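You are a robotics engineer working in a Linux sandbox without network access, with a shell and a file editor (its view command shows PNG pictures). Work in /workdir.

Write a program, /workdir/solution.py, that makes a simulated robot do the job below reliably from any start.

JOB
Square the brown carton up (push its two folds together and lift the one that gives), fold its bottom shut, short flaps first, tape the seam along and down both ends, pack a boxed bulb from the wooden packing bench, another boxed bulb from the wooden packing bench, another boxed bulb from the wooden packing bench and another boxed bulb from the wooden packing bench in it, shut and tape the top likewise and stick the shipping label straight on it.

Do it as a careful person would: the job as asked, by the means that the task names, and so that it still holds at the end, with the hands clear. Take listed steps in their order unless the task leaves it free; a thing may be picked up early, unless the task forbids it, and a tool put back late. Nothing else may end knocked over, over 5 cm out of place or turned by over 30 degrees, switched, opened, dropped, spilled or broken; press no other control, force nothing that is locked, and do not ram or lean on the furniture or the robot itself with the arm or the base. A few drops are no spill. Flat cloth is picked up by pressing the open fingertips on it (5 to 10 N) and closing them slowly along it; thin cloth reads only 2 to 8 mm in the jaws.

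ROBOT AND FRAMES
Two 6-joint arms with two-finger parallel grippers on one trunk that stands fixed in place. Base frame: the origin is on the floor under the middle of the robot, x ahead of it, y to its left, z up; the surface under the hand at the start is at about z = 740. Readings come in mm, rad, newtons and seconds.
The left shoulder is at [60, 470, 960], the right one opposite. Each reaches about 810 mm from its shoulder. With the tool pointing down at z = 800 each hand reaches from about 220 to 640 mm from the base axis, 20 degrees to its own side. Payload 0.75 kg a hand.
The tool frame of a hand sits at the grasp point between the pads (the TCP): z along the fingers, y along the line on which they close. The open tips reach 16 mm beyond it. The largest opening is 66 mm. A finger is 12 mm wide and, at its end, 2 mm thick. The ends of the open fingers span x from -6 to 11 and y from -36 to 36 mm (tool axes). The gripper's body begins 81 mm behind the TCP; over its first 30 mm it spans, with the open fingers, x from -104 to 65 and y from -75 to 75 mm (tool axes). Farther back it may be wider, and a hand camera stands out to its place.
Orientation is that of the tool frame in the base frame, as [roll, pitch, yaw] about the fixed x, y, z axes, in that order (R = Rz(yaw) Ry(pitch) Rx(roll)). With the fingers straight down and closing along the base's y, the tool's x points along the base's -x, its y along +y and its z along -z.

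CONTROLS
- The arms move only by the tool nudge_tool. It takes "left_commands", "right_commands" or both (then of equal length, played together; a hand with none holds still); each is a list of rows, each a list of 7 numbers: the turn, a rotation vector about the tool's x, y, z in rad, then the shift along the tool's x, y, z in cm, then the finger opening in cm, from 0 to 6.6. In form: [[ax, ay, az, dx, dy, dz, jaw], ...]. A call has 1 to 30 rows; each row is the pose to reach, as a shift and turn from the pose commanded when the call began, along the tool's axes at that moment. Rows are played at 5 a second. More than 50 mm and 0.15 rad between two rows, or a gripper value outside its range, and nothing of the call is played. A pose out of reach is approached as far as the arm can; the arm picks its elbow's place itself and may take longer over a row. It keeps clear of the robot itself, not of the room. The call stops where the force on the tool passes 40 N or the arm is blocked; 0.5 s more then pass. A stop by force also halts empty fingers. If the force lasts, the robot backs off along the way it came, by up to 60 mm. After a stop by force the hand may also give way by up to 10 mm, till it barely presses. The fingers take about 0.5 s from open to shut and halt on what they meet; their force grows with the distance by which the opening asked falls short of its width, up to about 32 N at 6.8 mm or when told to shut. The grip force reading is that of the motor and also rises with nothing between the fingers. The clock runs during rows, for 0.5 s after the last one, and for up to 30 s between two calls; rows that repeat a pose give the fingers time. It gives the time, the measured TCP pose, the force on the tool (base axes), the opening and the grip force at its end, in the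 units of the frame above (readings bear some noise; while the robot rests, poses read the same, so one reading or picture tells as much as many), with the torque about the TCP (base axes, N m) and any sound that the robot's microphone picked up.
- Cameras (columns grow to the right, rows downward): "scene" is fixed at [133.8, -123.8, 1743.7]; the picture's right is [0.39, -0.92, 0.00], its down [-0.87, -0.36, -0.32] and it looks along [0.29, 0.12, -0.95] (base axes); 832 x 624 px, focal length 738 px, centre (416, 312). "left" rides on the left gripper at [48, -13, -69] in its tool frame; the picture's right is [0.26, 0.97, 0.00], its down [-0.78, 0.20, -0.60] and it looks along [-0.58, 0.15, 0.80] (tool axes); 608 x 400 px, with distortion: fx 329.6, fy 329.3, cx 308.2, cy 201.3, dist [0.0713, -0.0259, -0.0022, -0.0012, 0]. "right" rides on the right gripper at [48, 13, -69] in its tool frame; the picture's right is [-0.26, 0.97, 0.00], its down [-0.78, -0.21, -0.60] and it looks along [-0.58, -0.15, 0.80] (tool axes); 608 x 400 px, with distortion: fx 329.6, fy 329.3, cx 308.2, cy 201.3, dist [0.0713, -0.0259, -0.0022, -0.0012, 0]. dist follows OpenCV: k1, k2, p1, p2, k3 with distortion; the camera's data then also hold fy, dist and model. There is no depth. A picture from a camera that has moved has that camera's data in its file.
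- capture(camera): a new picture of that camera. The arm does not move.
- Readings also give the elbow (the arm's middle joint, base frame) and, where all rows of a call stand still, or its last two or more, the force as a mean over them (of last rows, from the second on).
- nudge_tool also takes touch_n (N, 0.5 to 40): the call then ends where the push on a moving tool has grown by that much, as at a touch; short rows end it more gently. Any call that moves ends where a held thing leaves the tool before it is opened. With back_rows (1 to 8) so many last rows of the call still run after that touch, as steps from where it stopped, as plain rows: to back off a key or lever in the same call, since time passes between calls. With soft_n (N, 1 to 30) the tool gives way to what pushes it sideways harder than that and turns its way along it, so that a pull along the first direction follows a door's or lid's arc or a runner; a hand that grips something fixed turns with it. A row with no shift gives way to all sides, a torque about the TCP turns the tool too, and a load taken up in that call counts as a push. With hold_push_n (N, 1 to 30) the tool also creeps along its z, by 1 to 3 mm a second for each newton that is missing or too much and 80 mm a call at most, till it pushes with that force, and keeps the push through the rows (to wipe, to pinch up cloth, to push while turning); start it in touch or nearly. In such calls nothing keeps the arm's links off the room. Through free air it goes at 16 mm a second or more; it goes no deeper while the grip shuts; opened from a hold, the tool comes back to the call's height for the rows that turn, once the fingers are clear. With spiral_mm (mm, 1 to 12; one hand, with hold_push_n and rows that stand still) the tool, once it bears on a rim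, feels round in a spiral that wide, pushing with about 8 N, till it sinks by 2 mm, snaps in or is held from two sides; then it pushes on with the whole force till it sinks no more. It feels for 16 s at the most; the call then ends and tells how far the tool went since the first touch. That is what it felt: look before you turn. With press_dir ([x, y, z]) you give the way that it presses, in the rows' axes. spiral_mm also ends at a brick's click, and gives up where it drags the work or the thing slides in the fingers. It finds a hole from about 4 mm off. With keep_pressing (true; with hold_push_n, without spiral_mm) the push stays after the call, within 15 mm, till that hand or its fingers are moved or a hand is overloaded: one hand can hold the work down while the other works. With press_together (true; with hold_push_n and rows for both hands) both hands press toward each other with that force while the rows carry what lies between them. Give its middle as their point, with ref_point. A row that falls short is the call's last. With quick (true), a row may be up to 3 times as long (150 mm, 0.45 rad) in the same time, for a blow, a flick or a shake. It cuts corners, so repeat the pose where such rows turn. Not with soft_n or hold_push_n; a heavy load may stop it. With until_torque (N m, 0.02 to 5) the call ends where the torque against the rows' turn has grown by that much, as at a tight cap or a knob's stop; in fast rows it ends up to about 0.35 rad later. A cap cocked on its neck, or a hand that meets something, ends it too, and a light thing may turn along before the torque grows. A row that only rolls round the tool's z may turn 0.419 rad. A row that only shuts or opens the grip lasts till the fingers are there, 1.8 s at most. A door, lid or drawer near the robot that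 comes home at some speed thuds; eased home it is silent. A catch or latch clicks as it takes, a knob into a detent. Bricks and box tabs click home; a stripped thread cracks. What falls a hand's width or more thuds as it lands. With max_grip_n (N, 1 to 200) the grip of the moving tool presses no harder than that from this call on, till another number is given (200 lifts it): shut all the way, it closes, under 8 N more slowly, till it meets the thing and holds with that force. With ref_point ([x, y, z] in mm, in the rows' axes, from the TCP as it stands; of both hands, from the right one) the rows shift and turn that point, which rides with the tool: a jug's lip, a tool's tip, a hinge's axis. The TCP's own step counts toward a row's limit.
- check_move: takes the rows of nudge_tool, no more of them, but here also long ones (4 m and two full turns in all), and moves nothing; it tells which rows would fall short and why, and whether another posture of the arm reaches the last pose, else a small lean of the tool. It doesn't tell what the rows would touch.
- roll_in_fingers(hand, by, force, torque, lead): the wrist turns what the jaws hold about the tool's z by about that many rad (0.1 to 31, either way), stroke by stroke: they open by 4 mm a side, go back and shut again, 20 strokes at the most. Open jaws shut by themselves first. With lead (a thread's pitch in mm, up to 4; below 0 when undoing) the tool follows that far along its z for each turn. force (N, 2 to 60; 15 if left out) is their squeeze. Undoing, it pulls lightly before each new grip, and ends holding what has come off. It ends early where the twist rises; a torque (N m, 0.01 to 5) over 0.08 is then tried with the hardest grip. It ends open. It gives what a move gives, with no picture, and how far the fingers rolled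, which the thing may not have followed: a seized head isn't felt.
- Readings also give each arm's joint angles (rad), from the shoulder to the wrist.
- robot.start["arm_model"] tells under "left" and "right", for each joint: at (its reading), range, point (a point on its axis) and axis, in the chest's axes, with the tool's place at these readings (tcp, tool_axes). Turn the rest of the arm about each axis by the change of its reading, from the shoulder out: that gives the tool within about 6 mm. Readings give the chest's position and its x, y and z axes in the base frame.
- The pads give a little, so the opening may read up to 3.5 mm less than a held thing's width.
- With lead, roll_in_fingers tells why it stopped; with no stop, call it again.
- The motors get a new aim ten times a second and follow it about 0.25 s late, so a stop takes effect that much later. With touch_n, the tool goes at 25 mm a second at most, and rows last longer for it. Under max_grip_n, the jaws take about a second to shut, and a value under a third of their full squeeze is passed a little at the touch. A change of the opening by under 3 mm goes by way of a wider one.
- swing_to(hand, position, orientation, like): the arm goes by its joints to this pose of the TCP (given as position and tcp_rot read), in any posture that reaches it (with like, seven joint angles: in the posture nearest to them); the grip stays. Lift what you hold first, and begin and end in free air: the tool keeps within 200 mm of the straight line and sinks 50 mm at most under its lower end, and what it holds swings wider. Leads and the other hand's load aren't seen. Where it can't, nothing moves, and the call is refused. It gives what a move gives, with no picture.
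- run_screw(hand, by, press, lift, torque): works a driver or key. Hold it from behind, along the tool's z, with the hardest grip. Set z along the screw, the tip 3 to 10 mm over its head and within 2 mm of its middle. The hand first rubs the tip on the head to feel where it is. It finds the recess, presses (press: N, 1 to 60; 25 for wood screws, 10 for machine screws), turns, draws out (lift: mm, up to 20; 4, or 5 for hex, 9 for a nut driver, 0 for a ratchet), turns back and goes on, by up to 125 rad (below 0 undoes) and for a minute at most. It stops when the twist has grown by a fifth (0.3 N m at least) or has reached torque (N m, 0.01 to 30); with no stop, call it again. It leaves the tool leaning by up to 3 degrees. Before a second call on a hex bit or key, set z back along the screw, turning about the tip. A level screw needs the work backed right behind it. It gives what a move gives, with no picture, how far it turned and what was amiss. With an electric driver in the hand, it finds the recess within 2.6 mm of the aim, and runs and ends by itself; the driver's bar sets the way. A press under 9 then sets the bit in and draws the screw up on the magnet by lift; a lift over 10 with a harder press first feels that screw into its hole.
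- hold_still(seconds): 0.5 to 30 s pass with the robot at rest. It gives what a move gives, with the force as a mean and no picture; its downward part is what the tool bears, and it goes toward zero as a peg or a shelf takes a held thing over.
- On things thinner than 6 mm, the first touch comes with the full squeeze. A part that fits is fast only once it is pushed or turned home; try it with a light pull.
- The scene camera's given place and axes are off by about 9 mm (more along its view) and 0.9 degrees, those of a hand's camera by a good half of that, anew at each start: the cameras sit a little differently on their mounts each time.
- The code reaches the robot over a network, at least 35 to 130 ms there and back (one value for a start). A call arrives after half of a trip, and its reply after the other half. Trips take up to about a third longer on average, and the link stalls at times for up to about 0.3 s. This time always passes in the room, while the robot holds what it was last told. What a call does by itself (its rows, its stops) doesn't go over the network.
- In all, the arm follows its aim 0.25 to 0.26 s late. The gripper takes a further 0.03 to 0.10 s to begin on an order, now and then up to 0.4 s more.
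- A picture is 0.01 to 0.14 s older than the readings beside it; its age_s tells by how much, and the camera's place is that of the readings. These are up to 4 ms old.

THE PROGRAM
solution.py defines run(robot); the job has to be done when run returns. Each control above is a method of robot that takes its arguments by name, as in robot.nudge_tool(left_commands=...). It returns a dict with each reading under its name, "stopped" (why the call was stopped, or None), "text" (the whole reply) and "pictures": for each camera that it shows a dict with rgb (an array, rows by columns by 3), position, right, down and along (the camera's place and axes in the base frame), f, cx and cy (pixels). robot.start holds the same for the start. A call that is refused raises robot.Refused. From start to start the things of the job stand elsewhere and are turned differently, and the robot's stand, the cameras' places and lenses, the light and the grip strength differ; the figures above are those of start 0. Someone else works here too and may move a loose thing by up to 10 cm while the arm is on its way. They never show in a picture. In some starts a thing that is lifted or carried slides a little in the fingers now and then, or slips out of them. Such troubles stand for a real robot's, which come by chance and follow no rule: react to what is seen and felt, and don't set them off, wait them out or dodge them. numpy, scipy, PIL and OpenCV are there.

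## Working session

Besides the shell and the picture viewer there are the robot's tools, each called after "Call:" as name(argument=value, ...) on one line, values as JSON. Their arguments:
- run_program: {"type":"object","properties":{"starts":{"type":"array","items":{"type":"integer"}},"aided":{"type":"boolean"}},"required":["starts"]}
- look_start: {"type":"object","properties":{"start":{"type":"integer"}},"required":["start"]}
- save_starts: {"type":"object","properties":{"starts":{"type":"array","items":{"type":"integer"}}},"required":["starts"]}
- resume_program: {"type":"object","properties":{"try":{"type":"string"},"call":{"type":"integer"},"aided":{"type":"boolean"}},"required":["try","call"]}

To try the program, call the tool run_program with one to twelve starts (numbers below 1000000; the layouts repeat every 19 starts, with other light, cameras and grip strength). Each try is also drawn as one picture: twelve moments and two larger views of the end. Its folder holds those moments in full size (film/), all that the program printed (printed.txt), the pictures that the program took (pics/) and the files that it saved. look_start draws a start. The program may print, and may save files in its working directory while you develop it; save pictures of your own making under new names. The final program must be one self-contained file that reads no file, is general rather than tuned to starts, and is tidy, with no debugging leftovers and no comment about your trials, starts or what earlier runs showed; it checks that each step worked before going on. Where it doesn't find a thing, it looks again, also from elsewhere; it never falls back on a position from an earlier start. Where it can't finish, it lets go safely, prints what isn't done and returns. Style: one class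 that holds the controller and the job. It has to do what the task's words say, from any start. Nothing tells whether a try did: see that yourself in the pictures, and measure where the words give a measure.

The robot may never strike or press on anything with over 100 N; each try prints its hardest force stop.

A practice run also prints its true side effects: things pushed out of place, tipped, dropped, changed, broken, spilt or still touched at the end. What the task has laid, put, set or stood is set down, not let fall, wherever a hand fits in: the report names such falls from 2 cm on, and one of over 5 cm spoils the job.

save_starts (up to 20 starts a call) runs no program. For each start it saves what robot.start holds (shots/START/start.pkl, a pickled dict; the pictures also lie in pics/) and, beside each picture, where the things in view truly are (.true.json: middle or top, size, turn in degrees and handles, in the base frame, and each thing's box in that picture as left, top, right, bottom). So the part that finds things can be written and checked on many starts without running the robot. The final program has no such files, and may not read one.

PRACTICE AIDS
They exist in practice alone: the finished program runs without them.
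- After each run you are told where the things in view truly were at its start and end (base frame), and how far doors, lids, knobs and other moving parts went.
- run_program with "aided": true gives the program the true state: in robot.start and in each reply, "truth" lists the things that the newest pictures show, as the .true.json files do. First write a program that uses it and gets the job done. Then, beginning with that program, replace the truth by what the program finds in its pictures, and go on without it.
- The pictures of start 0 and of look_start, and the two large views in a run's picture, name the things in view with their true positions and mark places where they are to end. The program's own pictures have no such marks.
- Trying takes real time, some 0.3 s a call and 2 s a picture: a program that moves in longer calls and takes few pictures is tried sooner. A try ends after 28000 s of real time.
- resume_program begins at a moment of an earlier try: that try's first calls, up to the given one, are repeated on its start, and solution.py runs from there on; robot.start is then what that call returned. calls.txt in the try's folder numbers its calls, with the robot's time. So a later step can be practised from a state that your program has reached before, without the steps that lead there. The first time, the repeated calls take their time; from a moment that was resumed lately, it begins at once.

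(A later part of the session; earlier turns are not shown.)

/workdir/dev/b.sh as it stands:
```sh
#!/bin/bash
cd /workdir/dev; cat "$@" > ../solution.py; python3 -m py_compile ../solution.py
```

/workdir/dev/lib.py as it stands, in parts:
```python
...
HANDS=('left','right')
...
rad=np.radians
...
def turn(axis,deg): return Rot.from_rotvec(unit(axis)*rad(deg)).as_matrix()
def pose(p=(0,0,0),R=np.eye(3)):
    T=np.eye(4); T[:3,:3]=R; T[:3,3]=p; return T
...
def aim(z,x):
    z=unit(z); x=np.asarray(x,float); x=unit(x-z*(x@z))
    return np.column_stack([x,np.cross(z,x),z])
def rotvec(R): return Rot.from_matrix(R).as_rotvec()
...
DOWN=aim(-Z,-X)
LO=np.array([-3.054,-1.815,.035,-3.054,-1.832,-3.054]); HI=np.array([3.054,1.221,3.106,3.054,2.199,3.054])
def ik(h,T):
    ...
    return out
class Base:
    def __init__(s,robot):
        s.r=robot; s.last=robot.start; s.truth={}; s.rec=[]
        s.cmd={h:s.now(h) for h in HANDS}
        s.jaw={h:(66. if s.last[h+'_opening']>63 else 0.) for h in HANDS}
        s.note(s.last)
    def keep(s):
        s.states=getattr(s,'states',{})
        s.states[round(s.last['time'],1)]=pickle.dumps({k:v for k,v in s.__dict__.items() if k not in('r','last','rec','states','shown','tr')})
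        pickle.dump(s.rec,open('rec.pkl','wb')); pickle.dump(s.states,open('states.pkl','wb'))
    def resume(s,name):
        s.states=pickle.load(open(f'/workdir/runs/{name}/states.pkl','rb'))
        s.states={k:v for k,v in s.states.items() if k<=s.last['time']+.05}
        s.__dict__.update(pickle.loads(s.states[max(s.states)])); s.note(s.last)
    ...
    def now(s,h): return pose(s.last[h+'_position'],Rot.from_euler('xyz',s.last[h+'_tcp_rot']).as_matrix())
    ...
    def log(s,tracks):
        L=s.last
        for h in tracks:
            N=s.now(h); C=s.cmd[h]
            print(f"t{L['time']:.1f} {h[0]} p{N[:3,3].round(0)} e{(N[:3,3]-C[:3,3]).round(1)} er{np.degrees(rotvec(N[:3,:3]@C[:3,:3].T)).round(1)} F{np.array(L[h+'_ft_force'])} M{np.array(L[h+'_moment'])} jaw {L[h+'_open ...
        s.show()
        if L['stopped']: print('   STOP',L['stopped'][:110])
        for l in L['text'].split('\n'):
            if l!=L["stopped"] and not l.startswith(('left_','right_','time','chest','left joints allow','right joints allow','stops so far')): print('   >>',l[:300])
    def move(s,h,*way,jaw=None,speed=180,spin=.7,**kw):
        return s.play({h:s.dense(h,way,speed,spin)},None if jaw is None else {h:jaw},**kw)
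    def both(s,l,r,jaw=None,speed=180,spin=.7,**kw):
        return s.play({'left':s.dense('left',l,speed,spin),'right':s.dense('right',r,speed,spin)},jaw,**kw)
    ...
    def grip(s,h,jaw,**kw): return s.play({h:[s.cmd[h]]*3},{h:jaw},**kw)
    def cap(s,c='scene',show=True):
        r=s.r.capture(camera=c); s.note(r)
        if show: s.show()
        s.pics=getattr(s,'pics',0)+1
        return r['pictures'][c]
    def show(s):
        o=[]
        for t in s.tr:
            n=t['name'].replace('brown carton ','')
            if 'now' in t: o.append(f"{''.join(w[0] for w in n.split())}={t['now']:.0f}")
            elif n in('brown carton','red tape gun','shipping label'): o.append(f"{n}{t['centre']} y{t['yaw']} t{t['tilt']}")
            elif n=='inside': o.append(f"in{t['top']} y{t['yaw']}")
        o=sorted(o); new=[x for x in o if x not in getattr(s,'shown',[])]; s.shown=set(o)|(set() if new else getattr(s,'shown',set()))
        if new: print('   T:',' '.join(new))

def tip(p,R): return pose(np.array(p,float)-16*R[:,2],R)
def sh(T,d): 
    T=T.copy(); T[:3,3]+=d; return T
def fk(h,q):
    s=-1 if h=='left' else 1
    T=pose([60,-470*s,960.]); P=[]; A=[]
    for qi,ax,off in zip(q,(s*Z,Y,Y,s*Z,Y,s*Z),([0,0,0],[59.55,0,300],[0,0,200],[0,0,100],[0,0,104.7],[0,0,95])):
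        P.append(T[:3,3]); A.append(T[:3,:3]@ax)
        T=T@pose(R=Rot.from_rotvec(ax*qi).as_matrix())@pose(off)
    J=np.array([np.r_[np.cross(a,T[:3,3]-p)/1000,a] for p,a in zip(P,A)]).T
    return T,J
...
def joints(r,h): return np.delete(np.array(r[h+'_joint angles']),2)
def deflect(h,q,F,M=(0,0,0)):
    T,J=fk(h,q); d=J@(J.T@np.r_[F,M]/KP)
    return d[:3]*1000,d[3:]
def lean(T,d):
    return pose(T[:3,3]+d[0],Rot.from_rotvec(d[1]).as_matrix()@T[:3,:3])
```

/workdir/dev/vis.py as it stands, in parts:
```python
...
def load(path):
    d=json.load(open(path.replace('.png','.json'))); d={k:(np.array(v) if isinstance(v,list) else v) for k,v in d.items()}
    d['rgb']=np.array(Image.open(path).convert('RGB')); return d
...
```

View /workdir/runs/011_start10/film.png

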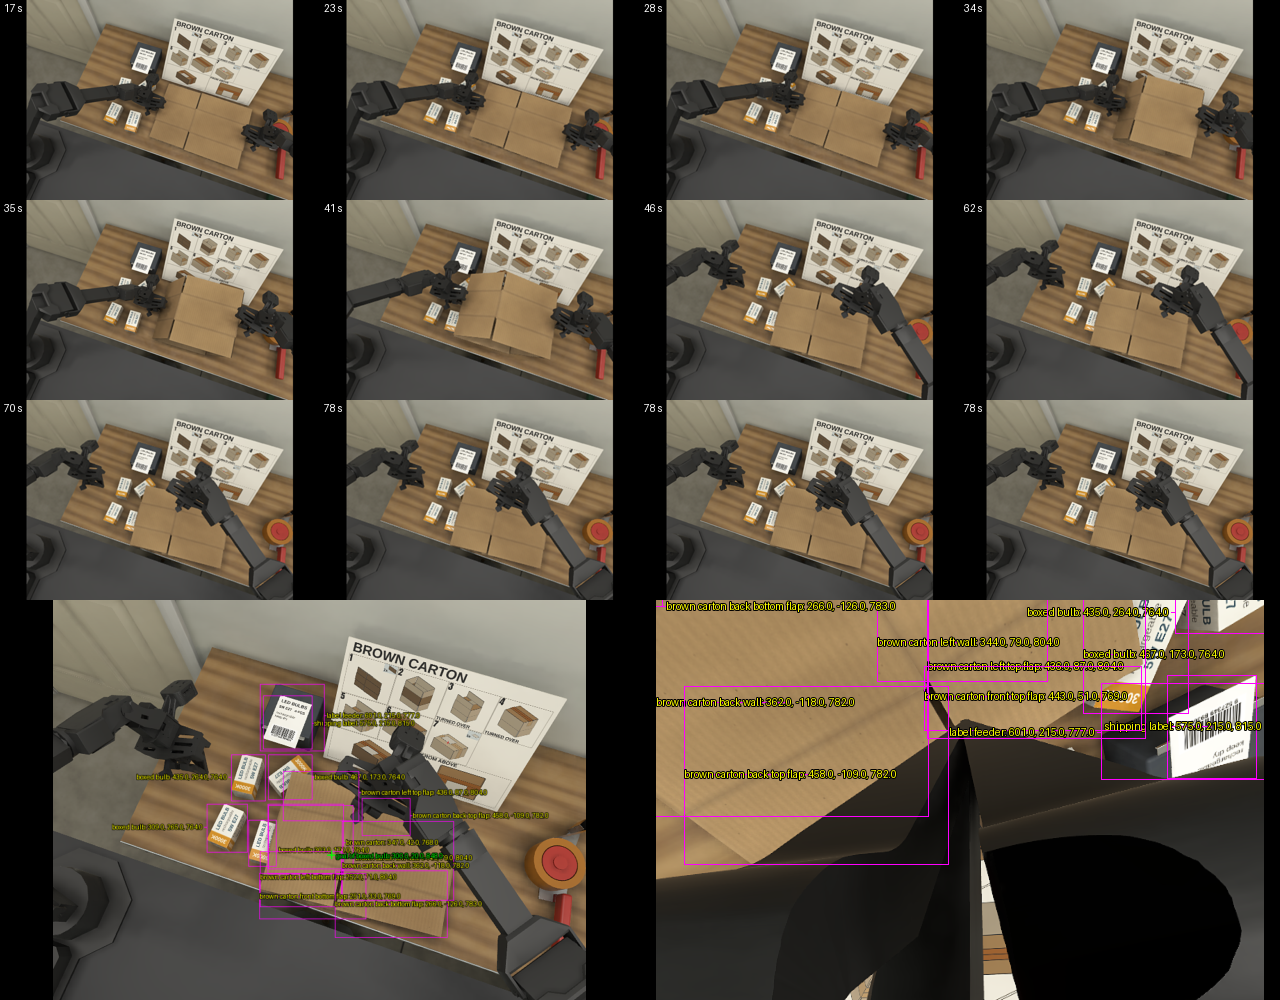

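```bash
cd /workdir; python -c "import mujoco" 2>&1; python -c "import matplotlib" 2>&1; python -c "import numba" 2>&1; which gcc g++ cc; ls shots/0 shots/0/pics; python - <<'EOF'
import json,glob
T=json.load(open('/workdir/shots/0/pics/000_scene.true.json'))
print(type(T)); 
for t in (T if isinstance(T,list) else T.get('things',T)): print(str(t)[:330])
EOF
cat dev/vis.py
```

```text
Traceback (most recent call last):
  File "<string>", line 1, in <module>
    import matplotlib
ModuleNotFoundError: No module named 'matplotlib'
Traceback (most recent call last):
  File "<string>", line 1, in <module>
    import numba
ModuleNotFoundError: No module named 'numba'
shots/0:
pics
start.pkl

shots/0/pics:
000_left.json
000_left.png
000_left.true.json
000_right.json
000_right.png
000_right.true.json
000_scene.json
000_scene.png
000_scene.true.json
<class 'dict'>
{'name': 'boxed bulb', 'centre': [303.0, 70.0, 764.0], 'size': [88.0, 48.0, 48.0], 'yaw': 3.0, 'tilt': 0, 'foot_top_z': [740.0, 788.0], 'box': [306, 348, 365, 426]}
{'name': 'brown carton inside', 'top': [340.0, -140.0, 823.0], 'size': [228.0, 148.0], 'yaw': -90.0}
{'name': 'boxed bulb', 'centre': [407.0, 20.0, 764.0], 'size': [88.0, 48.0, 48.0], 'yaw': 178.0, 'tilt': 0, 'foot_top_z': [740.0, 788.0], 'box': [370, 295, 427, 372]}
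{'name': 'boxed bulb', 'centre': [435.0, 164.0, 764.0], 'size': [88.0, 48.0, 48.0], 'yaw': 5.0, 'tilt': 0, 'foot_top_z': [740.0, 788.0], 'box': [286, 245, 342, 318]}
{'name': 'boxed bulb', 'centre': [309.0, 165.0, 764.0], 'size': [88.0, 48.0, 48.0], 'yaw': -4.0, 'tilt': 0, 'foot_top_z': [740.0, 788.0], 'box': [242, 319, 309, 397]}
{'name': 'shipping label', 'centre': [575.0, 115.0, 815.0], 'size': [76.0, 114.0, 0.0], 'yaw': -90.0, 'tilt': 0, 'foot_top_z': [814.0, 816.0], 'box': [342, 154, 422, 238]}
{'name': 'brown carton left wall', 'centre': [390.0, -100.0, 748.0], 'moves': 'turns', 'axis': [-1.0, 0.0, 0.0], 'pivot': [390.0, -180.0, 749.0], 'now': 2.0, 'shut_open': [90.0, 0.0], 'box': [406, 326, 540, 434]}
{'name': 'brown carton back wall', 'centre': [390.0, -300.0, 751.0], 'moves': 'turns', 'axis': [-1.0, 0.0, 0.0], 'pivot': [390.0, -420.0, 749.0], 'now': 178.0, 'shut_open': [90.0, 0.0], 'box': [514, 362, 681, 503]}
{'name': 'brown carton front bottom flap', 'centre': [294.0, -140.0, 742.0], 'handles': [[261.0, -101.0, 742.0]], 'moves': 'turns', 'axis': [0.0, 1.0, 0.0], 'pivot': [334.0, -140.0, 742.0], 'now': 0.0, 'shut_open': [90.0, 0.0], 'box': [385, 437, 548, 516]}
{'name': 'brown carton left bottom flap', 'centre': [298.0, -100.0, 748.0], 'handles': [[265.0, -125.0, 749.0]], 'moves': 'turns', 'axis': [0.0, -1.0, 0.03], 'pivot': [338.0, -100.0, 748.0], 'now': 0.0, 'shut_open': [90.0, 0.0], 'box': [386, 392, 513, 489]}
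{'name': 'brown carton front top flap', 'centre': [486.0, -140.0, 742.0], 'handles': [[519.0, -140.0, 742.0]], 'moves': 'turns', 'axis': [0.0, -1.0, 0.0], 'pivot': [446.0, -140.0, 742.0], 'now': 0.0, 'shut_open': [90.0, 0.0], 'box': [457, 277, 557, 364]}
{'name': 'brown carton back bottom flap', 'centre': [294.0, -300.0, 751.0], 'handles': [[262.0, -339.0, 751.0]], 'moves': 'turns', 'axis': [0.0, -1.0, 0.0], 'pivot': [334.0, -300.0, 751.0], 'now': 0.0, 'shut_open': [90.0, 0.0], 'box': [496, 438, 683, 564]}
{'name': 'brown carton left top flap', 'centre': [482.0, -100.0, 748.0], 'handles': [[515.0, -100.0, 748.0]], 'moves': 'turns', 'axis': [0.0, 1.0, -0.03], 'pivot': [442.0, -100.0, 748.0], 'now': 0.0, 'shut_open': [90.0, 0.0], 'box': [437, 278, 553, 364]}
{'name': 'brown carton back top flap', 'centre': [486.0, -300.0, 751.0], 'handles': [[519.0, -300.0, 751.0]], 'moves': 'turns', 'axis': [0.0, 1.0, 0.0], 'pivot': [446.0, -300.0, 751.0], 'now': 0.0, 'shut_open': [90.0, 0.0], 'box': [544, 325, 721, 414]}
{'name': 'label feeder', 'centre': [601.0, 115.0, 777.0], 'size': [120.0, 118.0, 75.0], 'yaw': -90.0, 'tilt': 0, 'foot_top_z': [740.0, 815.0], 'box': [338, 136, 442, 245]}
{'name': 'carton leaflet', 'centre': [642.0, -190.0, 873.0], 'size': [420.0, 193.0, 265.0], 'yaw': -90.0, 'tilt': 0, 'foot_top_z': [740.0, 1005.0], 'box': [436, 64, 829, 358]}
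import json, numpy as np, cv2
from PIL import Image
def load(path):
    d=json.load(open(path.replace('.png','.json'))); d={k:(np.array(v) if isinstance(v,list) else v) for k,v in d.items()}
    d['rgb']=np.array(Image.open(path).convert('RGB')); return d
def project(pic,P):
    W=np.asarray(P,float)-pic['position']
    z=W@pic['along']; x=W@pic['right']/z; y=W@pic['down']/z
    if 'dist' in pic:
        k1,k2,p1,p2,k3=pic['dist']; r=np.minimum(x*x+y*y,3); g=1+k1*r+k2*r*r
        x,y=x*g+2*p1*x*y+p2*(r+2*x*x),y*g+p1*(r+2*y*y)+2*p2*x*y
    return np.stack([pic['cx']+pic['f']*x,pic['cy']+pic.get('fy',pic['f'])*y],-1)
def rect(pic,o,a,b,ra,rb,S=2,grid=20):
    A,B=np.meshgrid(np.arange(*ra,1/S),np.arange(rb[1],rb[0],-1/S))
    P=np.array(o,float)+A[...,None]*np.array(a)+B[...,None]*np.array(b)
    uv=project(pic,P).astype('f4')
    im=cv2.remap(pic['rgb'],uv[...,0],uv[...,1],cv2.INTER_CUBIC)
    if grid:
        ov=im.copy()
        for g in range(-2000,2000,grid):
            if ra[0]<=g<ra[1]:
                x=int((g-ra[0])*S); cv2.line(ov,(x,0),(x,9999),(0,160,255),1); cv2.putText(im,str(g),(x+2,12),0,.35,(255,255,0)); cv2.putText(ov,str(g),(x+2,12),0,.35,(255,255,0))
            if rb[0]<=g<rb[1]:
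                y=int((rb[1]-g)*S); cv2.line(ov,(0,y),(9999,y),(0,160,255),1); cv2.putText(im,str(g),(2,y-2),0,.35,(255,255,0)); cv2.putText(ov,str(g),(2,y-2),0,.35,(255,255,0))
        im=cv2.addWeighted(im,.55,ov,.45,0)
    return im
def save(f,im): cv2.imwrite(f,im[...,::-1])which: no gcc in (/usr/local/sbin:/usr/local/bin:/usr/sbin:/usr/bin:/sbin:/bin)
which: no g++ in (/usr/local/sbin:/usr/local/bin:/usr/sbin:/usr/bin:/sbin:/bin)
which: no cc in (/usr/local/sbin:/usr/local/bin:/usr/sbin:/usr/bin:/sbin:/bin)
```

```bash
cd /workdir; python -c "import mujoco; print(mujoco.__version__)"; cat > dev/layouts.py <<'EOF'
import pickle, json, glob, numpy as np, cv2
def things(k):
    out={}; bulbs=[]
    for f in glob.glob(f'/workdir/shots/{k}/pics/*.true.json'):
        T=json.load(open(f)); T=T if isinstance(T,list) else T.get('things',T)
        for t in T:
            if t['name']=='boxed bulb':
                if all(b['centre']!=t['centre'] for b in bulbs): bulbs.append(t)
            else: out[t['name'].replace('brown carton ','')]=t
    return out,bulbs
if __name__=='__main__':
    S=.3; W,H=int(1300*S),int(620*S); im=np.full((H*5,W*4,3),255,'u1')
    for k in range(19):
        o,b=things(k); t0=im[(k//4)*H:(k//4+1)*H,(k%4)*W:(k%4+1)*W]
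        def px(p): return np.int32(np.stack([(500-p[...,1])*S,(820-p[...,0])*S],-1))
        def box(c,sz,yaw,col):
            a=np.radians(yaw); u=np.array([np.cos(a),np.sin(a)]); v=np.array([-u[1],u[0]])
            P=np.array([np.array(c[:2])+u*i*sz[0]/2+v*j*sz[1]/2 for i,j in((1,1),(1,-1),(-1,-1),(-1,1))]); cv2.polylines(t0,[px(P)],True,col,1,cv2.LINE_AA)
        for y in range(-800,501,100): cv2.line(t0,tuple(px(np.array([200,y]))),tuple(px(np.array([820,y]))),(225,225,225) if y else (150,150,150))
        for x in range(200,801,100): cv2.line(t0,tuple(px(np.array([x,-800]))),tuple(px(np.array([x,500]))),(225,225,225))
        lw=o['left wall']; yaw=o['inside']['yaw'] if 'inside' in o else np.degrees(np.arctan2(-lw['axis'][1],-lw['axis'][0]))-90
        u=np.array([np.cos(np.radians(yaw)),np.sin(np.radians(yaw))]); c=np.array(lw['centre'][:2])+120*u
        box(c,(400,272),yaw,(0,90,160))
        for t in b: box(t['centre'],t['size'],t['yaw'],(0,160,0))
        for n,col in(('label feeder',(90,0,0)),('carton leaflet',(0,0,0)),('red tape gun',(0,0,255)),('shipping label',(200,100,0))):
            if n in o: box(o[n]['centre'],o[n]['size'],o[n]['yaw'],col)
        cv2.putText(t0,str(k),(3,14),0,.5,(0,0,0))
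        g=o.get('red tape gun',{}); print(k,'carton',c.round(),round(yaw),'leaf',o.get('carton leaflet',{}).get('centre'),o.get('carton leaflet',{}).get('yaw'),'gun',g.get('centre'),g.get('yaw'),'feeder',o['label feeder']['centre'],o['label feeder']['yaw'],len(b))
    cv2.imwrite('/tmp/m.png',im)
EOF
python dev/layouts.py
```

```text
3.10.0
0 carton [ 390. -220.] -90 leaf [642.0, -190.0, 873.0] -90.0 gun None None feeder [601.0, 115.0, 777.0] -90.0 4Traceback (most recent call last):
  File "/workdir/dev/layouts.py", line 28, in <module>
    g=o.get('red tape gun',{}); print(k,'carton',c.round(),round(yaw),'leaf',o.get('carton leaflet',{}).get('centre'),o.get('carton leaflet',{}).get('yaw'),'gun',g.get('centre'),g.get('yaw'),'feeder',o['label feeder']['centre'],o['label feeder']['yaw'],len(b))
                                                                                                                                                                                                        ~^^^^^^^^^^^^^^^^
KeyError: 'label feeder'
```

View /tmp/m.png

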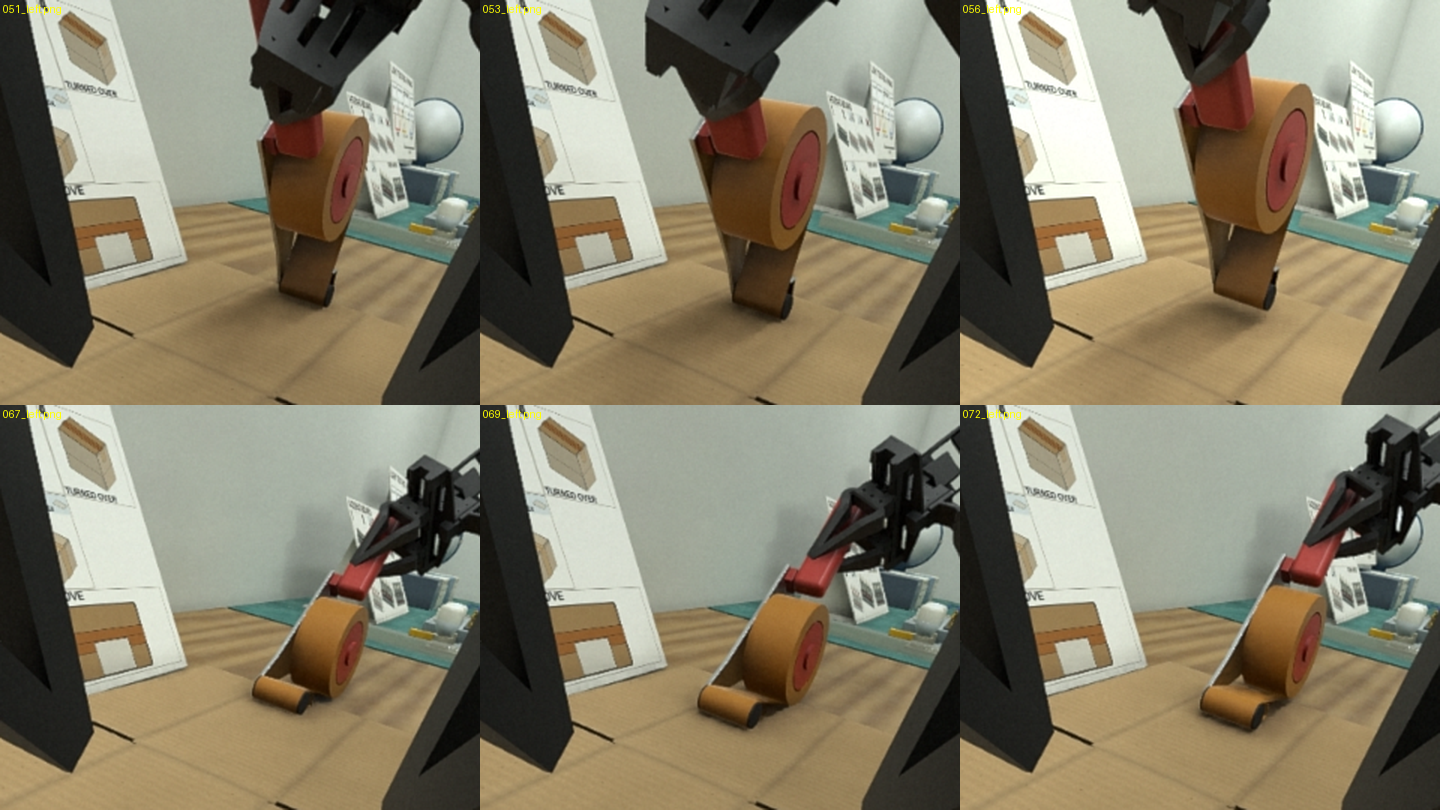

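```bash
cd /workdir; python - <<'EOF'
s=open('dev/layouts.py').read()
s=s.replace("lw=o['left wall']; yaw=o['inside']['yaw'] if 'inside' in o else np.degrees(np.arctan2(-lw['axis'][1],-lw['axis'][0]))-90","lw=o.get('left wall',o.get('back wall')); yaw=np.degrees(np.arctan2(-lw['axis'][1],-lw['axis'][0]))-90")
s=s.replace("+120*u","+(120 if 'left wall' in o else -80)*u").replace("o['label feeder']['centre'],o['label feeder']['yaw']","o.get('label feeder',{}).get('centre'),o.get('label feeder',{}).get('yaw')")
open('dev/layouts.py','w').write(s)
EOF
python dev/layouts.py
```

```text
0 carton [ 390. -220.] -90 leaf [642.0, -190.0, 873.0] -90.0 gun None None feeder [601.0, 115.0, 777.0] -90.0 4
1 carton [ 447. -308.] -88 leaf [692.0, -240.0, 873.0] -90.0 gun None None feeder None None 4
2 carton [ 403. -310.] -100 leaf None None gun None None feeder [634.0, 73.0, 777.0] -104.0 4
3 carton [ 425. -177.] -97 leaf None None gun None None feeder [688.0, 197.0, 777.0] -77.0 4
4 carton [ 390. -220.] -90 leaf [642.0, -190.0, 873.0] -90.0 gun None None feeder None None 4
5 carton [ 406. -176.] -107 leaf [692.0, -140.0, 873.0] -90.0 gun None None feeder None None 4
6 carton [ 385. -278.] -84 leaf None None gun None None feeder None None 4
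7 carton [ 373. -204.] -103 leaf [647.0, -188.0, 873.0] -90.0 gun None None feeder None None 4
8 carton [ 396. -188.] -82 leaf [694.0, -125.0, 873.0] -90.0 gun None None feeder None None 4
9 carton [ 422. -183.] -78 leaf None None gun None None feeder [615.0, 141.0, 777.0] -89.0 4
10 carton [ 390. -120.] -90 leaf None None gun None None feeder [601.0, 215.0, 777.0] -90.0 4
11 carton [ 387. -199.] -74 leaf None None gun None None feeder [671.0, 212.0, 777.0] -98.0 4
12 carton [ 383. -236.] -74 leaf None None gun None None feeder [655.0, 134.0, 777.0] -91.0 4
13 carton [ 404. -196.] -80 leaf [692.0, -153.0, 873.0] -92.0 gun None None feeder None None 4
14 carton [ 440. -170.] -90 leaf None None gun None None feeder [651.0, 165.0, 777.0] -90.0 4
15 carton [ 390. -220.] -90 leaf None None gun None None feeder [601.0, 115.0, 777.0] -90.0 4
16 carton [ 430. -307.] -80 leaf None None gun None None feeder [655.0, 109.0, 777.0] -67.0 4
17 carton [ 390. -273.] -99 leaf None None gun None None feeder None None 4
18 carton [ 390. -220.] -90 leaf None None gun None None feeder [601.0, 115.0, 777.0] -90.0 4
```

View /tmp/m.png

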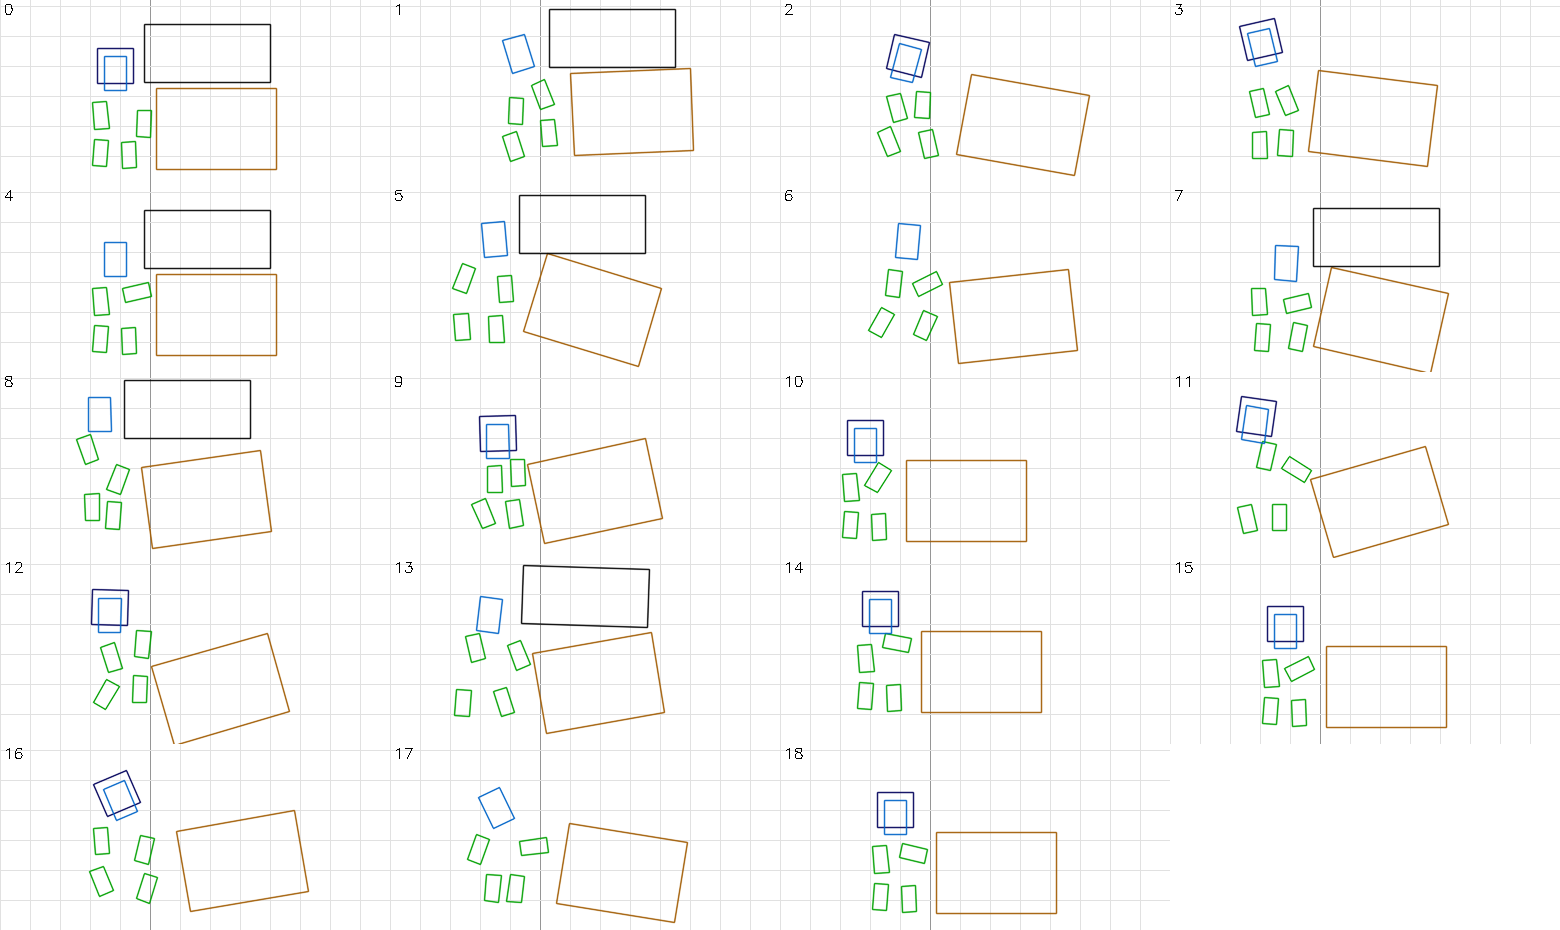

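```bash
cd /workdir; cat > dev/fitkp.py <<'EOF'
exec(open('/workdir/dev/lib.py').read())
import glob
D=[]
for f in sorted(glob.glob('/workdir/runs/*/rec.pkl')):
    for cmd,L in pickle.load(open(f,'rb')):
        if L['stopped'] or 'out of reach' in L['text']: continue
        for h in HANDS:
            q=joints(L,h); qs=ik(h,cmd[h])
            N=pose(L[h+'_position'],Rot.from_euler('xyz',L[h+'_tcp_rot']).as_matrix()); qn=ik(h,N)
            if not qs or not qn: continue
            qc=min(qs,key=lambda a:np.abs(a-q).sum()); qn=min(qn,key=lambda a:np.abs(a-q).sum())
            if abs(q[4])<.4: continue
            T,J=fk(h,q); tau=J.T@np.r_[L[h+'_ft_force'],L[h+'_moment']]
            D.append(np.r_[qn-qc,tau,q-qn])
D=np.array(D); print(len(D))
for j in range(6):
    x,y=D[:,j],D[:,6+j]; k=np.polyfit(y,x,1)
    print(j,'kp',round(1/k[0],1),'off',round(k[1],4),'res',np.std(x-np.polyval(k,y)).round(4),'tau range',y.min().round(2),y.max().round(2),'q-ik',D[:,12+j].mean().round(4),D[:,12+j].std().round(4))
EOF
python dev/fitkp.py; python - <<'EOF'
import pickle
r=pickle.load(open('/workdir/runs/017_start10/rec.pkl','rb'))
print(r[-1][1]['text'])
EOF
```

```text
144
0 kp 82.2 off 0.0071 res 0.0188 tau range -8.16 0.57 q-ik -0.0002 0.0007
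1 kp 298.0 off -0.0004 res 0.0103 tau range -10.13 3.31 q-ik -0.0001 0.0008
2 kp 282.8 off -0.0014 res 0.0114 tau range -3.09 6.61 q-ik -0.0001 0.001
3 kp 57.4 off 0.0013 res 0.0156 tau range -3.18 1.01 q-ik 0.0001 0.0013
4 kp 201.3 off 0.0021 res 0.0081 tau range -0.86 2.01 q-ik 0.0006 0.0013
5 kp 16.5 off 0.0001 res 0.0094 tau range -0.34 0.32 q-ik -0.0009 0.0016
time: 85.2
left_position: [290.7, 107.6, 885.8]
left_tcp_rot: [-3.04, 0.621, 1.962]
left_ft_force: [-0.2, -0.1, -0.3]
left_moment: [0.02, 0.0, -0.01]
left_opening: 59.8
left_gripper_force: 0.1
left_joint angles: [0.88, 0.136, 0.0, 2.173, 0.824, 0.374, -1.042]
left_elbow: [123.9, 393.0, 1248.8]
right_position: [395.9, -363.4, 911.2]
right_tcp_rot: [-2.447, -0.368, -0.286]
right_ft_force: [0.7, -0.8, -6.5]
right_moment: [-0.25, -0.07, -0.06]
right_opening: 21.8
right_gripper_force: 21.1
right_joint angles: [0.0, -0.091, 0.0, 2.435, 1.211, 0.609, 2.318]
right_elbow: [92.1, -470.0, 1263.8]
right joints allow a turn about the tool's z of: [0.698, -5.411]
chest position: [-0.1, 0.1, 960.0]
chest axes: [[1.0, 0.0, -0.0001], [0.0, 1.0, 0.0], [0.0001, 0.0, 1.0]]
```

```bash
cd /workdir; python - <<'EOF'
s=open('dev/lib.py').read()
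s=s.replace("class Base:","""_log=open('log.txt','w') if os.getcwd().find('/dev')<0 and os.getcwd()!='/workdir' else None
def say(*a):
    if _log: print(*a,file=_log,flush=True)
    else: print(*a)
class Base:""")
s=s.replace('print(f"t{L','say(f"t{L').replace("print('   STOP',L['stopped'][:110])","say('   STOP',L['stopped'][:80])").replace("print('   >>',l[:300])","say('   >>',l[:200])").replace("print('   T:'","say('   T:'")
s=s.replace("'right joints allow','stops so far')","'right joints allow','stops so far')")
s=s.replace("""o.append(f"{n}{t['centre']} y{t['yaw']} t{t['tilt']}")""","""o.append(f"{n.split()[-1]}{[int(v) for v in t['centre']]} y{t['yaw']:.0f} t{t['tilt']}")""")
s=s.replace("""elif n=='inside': o.append(f"in{t['top']} y{t['yaw']}")""","")
s=s.replace("""o=sorted(o); new=[x for x in o if x not in getattr(s,'shown',[])]; s.shown=set(o)|(set() if new else getattr(s,'shown',set()))""","""key=lambda x:x.split('=')[0].split('[')[0]; s.shown=getattr(s,'shown',{}); o=[x.replace('=-0','=0') for x in sorted(o)]
        new=[x for x in o if s.shown.get(key(x))!=x and key(x) not in('rw','bw')]; s.shown.update({key(x):x for x in o})""")
s=s.replace("""F{np.array(L[h+'_ft_force'])} M{np.array(L[h+'_moment'])} jaw {L[h+'_opening']} {L[h+'_gripper_force']}")""","""F{np.array(L[h+'_ft_force']).round(0)} j{L[h+'_opening']}".replace('. ',' ').replace('.]',']').replace('  ',' ').replace('  ',' ').replace('[ ','['))""")
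s=s.replace("e{(N[:3,3]-C[:3,3]).round(1)} er{np.degrees(rotvec(N[:3,:3]@C[:3,:3].T)).round(1)}","e{(N[:3,3]-C[:3,3]).round(0)}")
s+='''
def qof(s,h,T):
    qs=ik(h,T)
    return min(qs,key=lambda q:np.abs(q-s.q(h)).sum()) if qs else s.q(h)
def push(s,h,T,F): return lean(T,deflect(h,qof(s,h,T),np.array(F,float)))
def tipof(T): return T[:3,3]+16*T[:3,2]
def best(h,Ts,margin=.15):
    for T in Ts:
        if any(q[4]>.25 and (q>LO+margin).all() and (q<HI-margin).all() and q[2]>.5 for q in ik(h,T)): return T
'''
open('dev/lib.py','w').write(s)
EOF
cat > dev/e5.py <<'EOF'
def run(robot):
    s=Base(robot)
    s.both([pose([300,400,980],DOWN)],[pose([300,-420,980],DOWN)],speed=240)
    s.cap()
    bulbs=sorted([t for t in s.tr if t['name']=='boxed bulb'],key=lambda t:-t['centre'][1])
    spots=[(275,385),(420,385),(350,385),(495,385)]
    bulbs.sort(key=lambda t:t['centre'][0])
    spots=[(275,380),(347,380),(419,380),(491,380)]
    for b,sp in zip(bulbs,spots):
        yaw=(b['yaw']+90)%180-90
        R=turn(Z,yaw)@DOWN; p=np.array([*b['centre'][:2],776.])
        R2=turn(Z,90)@DOWN
        s.move('left',pose(p+[0,0,70],R),jaw=66,speed=240)
        s.move('left',pose(p,R),speed=120)
        s.grip('left',0,max_grip_n=8)
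        q=np.array([*sp,776.])
        s.move('left',pose(p+[0,0,70],R),pose(q+[0,0,70],R2),pose(q+[0,0,10],R2),speed=200)
        s.move('left',pose(q-[0,0,15],R2),touch_n=3)
        s.grip('left',62,max_grip_n=200)
        s.move('left',pose(q+[0,0,70],R2))
    s.cap()
    say('== squaring')
    A=np.array([385,80,740.]); C=A-[0,400,0]
    RL=aim([0,-np.tan(rad(42)),-1],-X); RR=aim([0,np.tan(rad(12)),-1],-X)
    s.both([tip(A+[0,20,110],RL),tip(A+[0,20,25],RL)],[tip(C+[0,-25,100],RR),tip(C+[0,-25,25],RR)],jaw={'left':0,'right':0})
    s.move('left',tip(A+[0,20,-20],RL),speed=20,touch_n=3)
    s.move('right',tip(C+[0,-25,-20],RR),speed=20,touch_n=3)
    s.zl=tipof(s.now('left'))[2]; s.zr=tipof(s.now('right'))[2]; say(s.zl,s.zr)
    s.keep()
EOF
dev/b.sh lib.py e5.py
```

```text
(no output)
```

Call:
run_program(starts=[10], aided=true)

```text
start 10: the program ran to its end; ended at 72 s after 34 calls; force stops 0; side effects: none; picture: runs/018_start10/film.png
truly, at the start (base frame, mm): brown carton middle [390.0, -40.0, 742.0], turned -90.0 degrees; boxed bulb middle [467.0, 173.0, 764.0], turned 148.0 degrees; brown carton inside top [340.0, -40.0, 823.0], turned -90.0 degrees; boxed bulb middle [309.0, 265.0, 764.0], turned -4.0 degrees; boxed bulb middle [435.0, 264.0, 764.0], turned 5.0 degrees; boxed bulb middle [303.0, 170.0, 764.0], turned 3.0 degrees; shipping label middle [575.0, 215.0, 815.0], turned -90.0 degrees; brown carton left bottom flap middle [298.0, 0.0, 748.0], turned to 0.0 degrees (shut 90.0, open 0.0); brown carton front bottom flap middle [294.0, -40.0, 742.0], turned to 0.0 degrees (shut 90.0, open 0.0); label feeder middle [601.0, 215.0, 777.0], turned -90.0 degrees; brown carton left wall middle [390.0, 0.0,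 748.0], turned to 2.0 degrees (shut 90.0, open 0.0); brown carton back bottom flap middle [294.0, -200.0, 751.0], turned to 0.0 degrees (shut 90.0, open 0.0); brown carton back wall middle [390.0, -200.0, 751.0], turned to 178.0 degrees (shut 90.0, open 0.0); brown carton left top flap middle [482.0, 0.0, 748.0], turned to 0.0 degrees (shut 90.0, open 0.0); brown carton front top flap middle [486.0, -40.0, 742.0], turned to 0.0 degrees (shut 90.0, open 0.0); brown carton back top flap middle [486.0, -200.0, 751.0], turned to 0.0 degrees (shut 90.0, open 0.0)
truly, at the end (base frame, mm): boxed bulb middle [275.0, 376.0, 764.0], turned 88.0 degrees; brown carton inside top [340.0, -40.0, 823.0], turned -90.0 degrees; boxed bulb middle [419.0, 376.0, 764.0], turned 89.0 degrees; boxed bulb middle [491.0, 377.0, 764.0], turned -94.0 degrees; boxed bulb middle [287.0, 167.0, 764.0], turned -11.0 degrees; shipping label middle [575.0, 215.0, 815.0], turned -90.0 degrees; brown carton right wall middle [390.0, -240.0, 745.0], turned to 2.0 degrees (shut 90.0, open 0.0); brown carton left wall middle [390.0, 0.0, 748.0], turned to 2.0 degrees (shut 90.0, open 0.0); red tape gun middle [424.0, -448.0, 769.0], turned 5.0 degrees; brown carton left bottom flap middle [298.0, 0.0, 748.0], turned to 0.0 degrees (shut 90.0, open 0.0); brown carton back wall middle [390.0, -200.0, 751.0], turned to 178.0 degrees (shut 90.0, open 0.0); brown carton left top flap middle [482.0, 0.0, 748.0], turned to 0.0 degrees (shut 90.0, open 0.0); brown carton back bottom flap middle [294.0, -200.0, 751.0], turned to 0.0 degrees (shut 90.0, open 0.0); brown carton front bottom flap middle [294.0, -40.0, 742.0], turned to 0.0 degrees (shut 90.0, open 0.0); brown carton back top flap middle [486.0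, -200.0, 751.0], turned to 0.0 degrees (shut 90.0, open 0.0); brown carton front top flap middle [486.0, -40.0, 742.0], turned to 0.0 degrees (shut 90.0, open 0.0)
truly, parts that move: brown carton left bottom flap turns from 90 (shut) to 0 (open) degrees: 0 at the start, 0 to 0 on the way, 0 at the end; brown carton front bottom flap turns from 90 (shut) to 0 (open) degrees: 0 at the start, 0 to 0 on the way, 0 at the end; brown carton left wall turns from 90 (shut) to 0 (open) degrees: 2 at the start, 2 to 2 on the way, 2 at the end; brown carton back bottom flap turns from 90 (shut) to 0 (open) degrees: 0 at the start, 0 to 0 on the way, 0 at the end; brown carton back wall turns from 90 (shut) to 0 (open) degrees: 178 at the start, 178 to 178 on the way, 178 at the end; brown carton left top flap turns from 90 (shut) to 0 (open) degrees: 0 at the start, 0 to 0 on the way, 0 at the end; brown carton front top flap turns from 90 (shut) to 0 (open) degrees: 0 at the start, 0 to 0 on the way, 0 at the end; brown carton back top flap turns from 90 (shut) to 0 (open) degrees: 0 at the start, 0 to 0 on the way, 0 at the end
```

```bash
cd /workdir; cat runs/018_start10/log.txt; tail -1 runs/018_start10/calls.txt
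```

```text
t2.4 l p[301 399 979] e[1 -1 -1] F[2 -2 1] j66.0
t2.4 r p[300 -418 978] e[-0 2 -2] F[3 -1 1] j66.0
   T: bbf=0 btf=0 carton[390, -40, 742] y-90 t0 fbf=0 gun[424, -448, 769] y5 t0 label[575, 215, 815] y-90 t0
t4.4 l p[302 174 848] e[-2 4 2] F[-2 1 -0] j66.0
   T: ftf=0 lbf=0 ltf=0 lw=2
t5.7 l p[306 169 780] e[3 -1 4] F[0 -1 1] j66.0
t7.9 l p[306 170 778] e[3 0 2] F[-1 -0 2] j47.9
t11.5 l p[278 378 790] e[3 -2 4] F[1 -0 0] j47.9
t13.1 l p[276 379 774] e[0 0 0] F[1 -2 -3] j47.6
   STOP stopped in row 1 (left hand): the force on the tool changed by as much as was as
t14.6 l p[276 379 774] e[-0 0 1] F[2 -1 -2] j62.6
t15.8 l p[271 382 845] e[-4 2 -1] F[0 1 -2] j62.6
t18.9 l p[308 269 848] e[-1 4 2] F[-2 2 0] j66.0
t20.1 l p[310 265 782] e[1 0 6] F[1 -1 0] j66.0
t24.4 l p[309 266 780] e[0 1 4] F[0 -0 -1] j0.0
t28.2 l p[350 379 793] e[3 -1 7] F[1 -1 2] j0.0
t29.9 l p[350 378 768] e[3 -2 6] F[1 -0 2] j0.0
t31.5 l p[350 378 767] e[3 -2 6] F[-0 -1 2] j61.9
t32.8 l p[341 382 842] e[-6 2 -4] F[-0 -0 -3] j61.9
t35.6 l p[432 268 848] e[-2 4 2] F[-3 1 0] j66.0
t36.9 l p[437 264 782] e[2 0 6] F[1 -0 2] j66.0
t39.1 l p[437 265 780] e[2 1 4] F[-1 -0 3] j47.6
t42.8 l p[421 378 793] e[2 -2 7] F[1 -0 2] j47.6
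t44.4 l p[422 378 778] e[0 0 0] F[1 0 -0] j47.6
   STOP stopped in row 1 (left hand): the force on the tool changed by as much as was as
t45.8 l p[422 378 779] e[-0 0 0] F[-0 -0 -1] j62.6
t46.8 l p[414 382 840] e[-5 2 -6] F[0 0 -2] j62.6
t50.7 l p[466 175 849] e[-1 2 3] F[-3 3 0] j66.0
t51.9 l p[468 172 782] e[1 -1 6] F[0 -0 1] j66.0
t54.2 l p[468 172 782] e[1 -0 6] F[-1 -0 5] j47.9
t58.8 l p[490 379 793] e[-0 -1 7] F[1 0 2] j47.3
t60.4 l p[491 380 779] e[0 0 0] F[1 0 1] j47.3
   STOP stopped in row 1 (left hand): the force on the tool changed by as much as was as
t61.9 l p[490 380 779] e[-1 -0 0] F[1 -1 -0] j62.2
t62.9 l p[487 381 837] e[-4 1 -9] F[0 0 -2] j62.2
== squaring
t66.9 l p[385 114 779] e[-0 3 3] F[-1 1 1] j0.0
t66.9 r p[386 -346 779] e[1 2 -2] F[0 0 1] j0.0
t69.2 l p[385 113 758] e[0 0 0] F[-2 2 4] j0.0
   STOP stopped in row 8 (left hand): the force on the tool changed by as much as was as
t71.7 r p[386 -346 755] e[0 0 0] F[0 1 4] j0.0
   STOP stopped in row 9 (right hand): the force on the tool changed by as much as was a
746.5630646202466 739.3054438116001
34 71.7 s nudge_tool
```

```bash
cd /workdir; cat > dev/e5.py <<'EOF'
def run(robot):
    s=Base(robot); s.resume('018_start10')
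    back=s.cmd['left'].copy()
    R=turn(Z,-11)@DOWN; p=np.array([287,167,772.]); R2=turn(Z,90)@DOWN; q=np.array([347,380,776.])
    s.move('left',sh(back,[0,0,100]),pose(p+[0,0,80],R),jaw=66,speed=240)
    s.move('left',pose(p,R),speed=120); s.grip('left',0,max_grip_n=8)
    s.move('left',pose(p+[0,0,70],R),pose(q+[0,0,70],R2),pose(q+[0,0,10],R2),speed=200)
    s.move('left',pose(q-[0,0,15],R2),touch_n=3); s.grip('left',62,max_grip_n=200)
    s.move('left',pose(q+[0,0,90],R2))
    s.move('left',sh(back,[0,0,100]),sh(back,[0,0,20]),jaw=0); s.move('left',sh(back,[0,0,-2]),speed=30)
    say('== squeeze')
    A=np.array([385,80,s.zl]); C=np.array([385,-320,s.zr+3])
    RL=aim([0,-np.tan(rad(42)),-1],-X); RR=aim([0,np.tan(rad(12)),-1],-X)
    L=lambda F,d=0: push(s,'left',tip(A+[0,2+d,0],RL),[0,-F,-1.5])
    Rr=lambda F,dz: push(s,'right',tip(C+[0,-4,dz],RR),[0,F,0])
    s.both([L(0)],[Rr(0,0)],speed=25)
    s.both([L(10)],[Rr(10,0)],speed=20)
    s.both([L(12)],[Rr(12,18)],speed=20)
    for F in (15,18,21,24,27,30):
        s.both([L(F)],[Rr(F,18)],speed=20); s.grip('left',0)
        if s.truth['left wall']['now']>4: break
    s.cap(); s.A=A; s.C=C; s.F=F; s.keep()
EOF
dev/b.sh lib.py e5.py
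```

```text
(no output)
```

Call:
resume_program(try="018_start10", call=34, aided=true)

```text
start 10: the program ran to its end; ended at 100 s after 15 calls; force stops 0; side effects: bulb carton is still touched; bulb carton left is still touched; bulb carton back is still touched; picture: runs/019_start10/film.png
truly, at the start (base frame, mm): brown carton middle [390.0, -40.0, 742.0], turned -90.0 degrees; boxed bulb middle [467.0, 173.0, 764.0], turned 148.0 degrees; brown carton inside top [340.0, -40.0, 823.0], turned -90.0 degrees; boxed bulb middle [309.0, 265.0, 764.0], turned -4.0 degrees; boxed bulb middle [435.0, 264.0, 764.0], turned 5.0 degrees; boxed bulb middle [303.0, 170.0, 764.0], turned 3.0 degrees; shipping label middle [575.0, 215.0, 815.0], turned -90.0 degrees; brown carton left bottom flap middle [298.0, 0.0, 748.0], turned to 0.0 degrees (shut 90.0, open 0.0); brown carton front bottom flap middle [294.0, -40.0, 742.0], turned to 0.0 degrees (shut 90.0, open 0.0); label feeder middle [601.0, 215.0, 777.0], turned -90.0 degrees; brown carton left wall middle [390.0, 0.0, 748.0], turned to 2.0 degrees (shut 90.0, open 0.0); brown carton back bottom flap middle [294.0, -200.0, 751.0], turned to 0.0 degrees (shut 90.0, open 0.0); brown carton back wall middle [390.0, -200.0, 751.0], turned to 178.0 degrees (shut 90.0, open 0.0); brown carton left top flap middle [482.0, 0.0, 748.0], turned to 0.0 degrees (shut 90.0, open 0.0); brown carton front top flap middle [486.0, -40.0, 742.0], turned to 0.0 degrees (shut 90.0, open 0.0); brown carton back top flap middle [486.0, -200.0, 751.0], turned to 0.0 degrees (shut 90.0, open 0.0)
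truly, at the end (base frame, mm): boxed bulb middle [275.0, 376.0, 764.0], turned 88.0 degrees; brown carton inside top [345.0, -37.0, 823.0], turned -91.0 degrees; boxed bulb middle [420.0, 376.0, 764.0], turned 89.0 degrees; boxed bulb middle [491.0, 377.0, 764.0], turned -94.0 degrees; boxed bulb middle [348.0, 374.0, 764.0], turned 89.0 degrees; shipping label middle [575.0, 215.0, 815.0], turned -90.0 degrees; brown carton right wall middle [393.0, -237.0, 752.0], turned to 7.3 degrees (shut 90.0, open 0.0); brown carton left wall middle [395.0, 3.0, 756.0], turned to 7.3 degrees (shut 90.0, open 0.0); brown carton left bottom flap middle [303.0, 4.0, 756.0], turned to 0.0 degrees (shut 90.0, open 0.0); brown carton back wall middle [393.0, -196.0, 766.0], turned to 172.7 degrees (shut 90.0, open 0.0); red tape gun middle [424.0, -448.0, 769.0], turned 5.0 degrees; brown carton left top flap middle [488.0, 3.0, 756.0], turned to 0.0 degrees (shut 90.0, open 0.0); brown carton front bottom flap middle [299.0, -37.0, 742.0], turned to 0.0 degrees (shut 90.0, open 0.0); brown carton back bottom flap middle [297.0, -195.0, 766.0], turned to 0.0 degrees (shut 90.0, open 0.0); brown carton back top flap middle [490.0, -197.0, 766.0], turned to 0.0 degrees (shut 90.0, open 0.0); brown carton front top flap middle [491.0, -38.0, 742.0], turned to 0.0 degrees (shut 90.0, open 0.0)
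truly, parts that move: brown carton left bottom flap turns from 90 (shut) to 0 (open) degrees: 0 at the start, 0 to 0 on the way, 0 at the end; brown carton front bottom flap turns from 90 (shut) to 0 (open) degrees: 0 at the start, 0 to 0 on the way, 0 at the end; brown carton left wall turns from 90 (shut) to 0 (open) degrees: 2 at the start, 2 to 7.3 on the way, 7.3 at the end; brown carton back bottom flap turns from 90 (shut) to 0 (open) degrees: 0 at the start, 0 to 0 on the way, 0 at the end; brown carton back wall turns from 90 (shut) to 0 (open) degrees: 178 at the start, 172.7 to 178 on the way, 172.7 at the end; brown carton left top flap turns from 90 (shut) to 0 (open) degrees: 0 at the start, 0 to 0 on the way, 0 at the end; brown carton front top flap turns from 90 (shut) to 0 (open) degrees: 0 at the start, 0 to 0 on the way, 0 at the end; brown carton back top flap turns from 90 (shut) to 0 (open) degrees: 0 at the start, 0 to 0 on the way, 0 at the end
```

```bash
cd /workdir; sed -n '/== sq/,$p' runs/019_start10/log.txt; tail -1 runs/019_start10/calls.txt
```

```text
== squeeze
t93.2 l p[382 100 760] e[-2 6 4] F[-2 2 2] j0.0
t93.2 r p[381 -329 756] e[-4 -2 -2] F[-2 -1 -1] j0.0
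t95.6 l p[381 94 761] e[16 28 -5] F[-1 17 3] j0.0
t95.6 r p[382 -323 758] e[2 -24 -4] F[-2 -16 1] j0.0
   T: carton[393, -38, 742] y-90 t0
t97.5 l p[382 94 761] e[20 33 -7] F[-2 20 2] j0.0
t97.5 r p[381 -322 770] e[2 -30 -11] F[-1 -19 -2] j0.0
   T: carton[393, -38, 742] y-91 t0 lw=7
t98.7 l p[383 94 761] e[27 42 -9] F[-2 24 2] j0.0
t98.7 r p[382 -322 771] e[5 -39 -11] F[-0 -24 -0] j0.0
   T: carton[395, -37, 742] y-91 t0
t100.0 l p[383 94 761] e[27 42 -9] F[-2 24 4] j0.0
49 100.1 s capture
```

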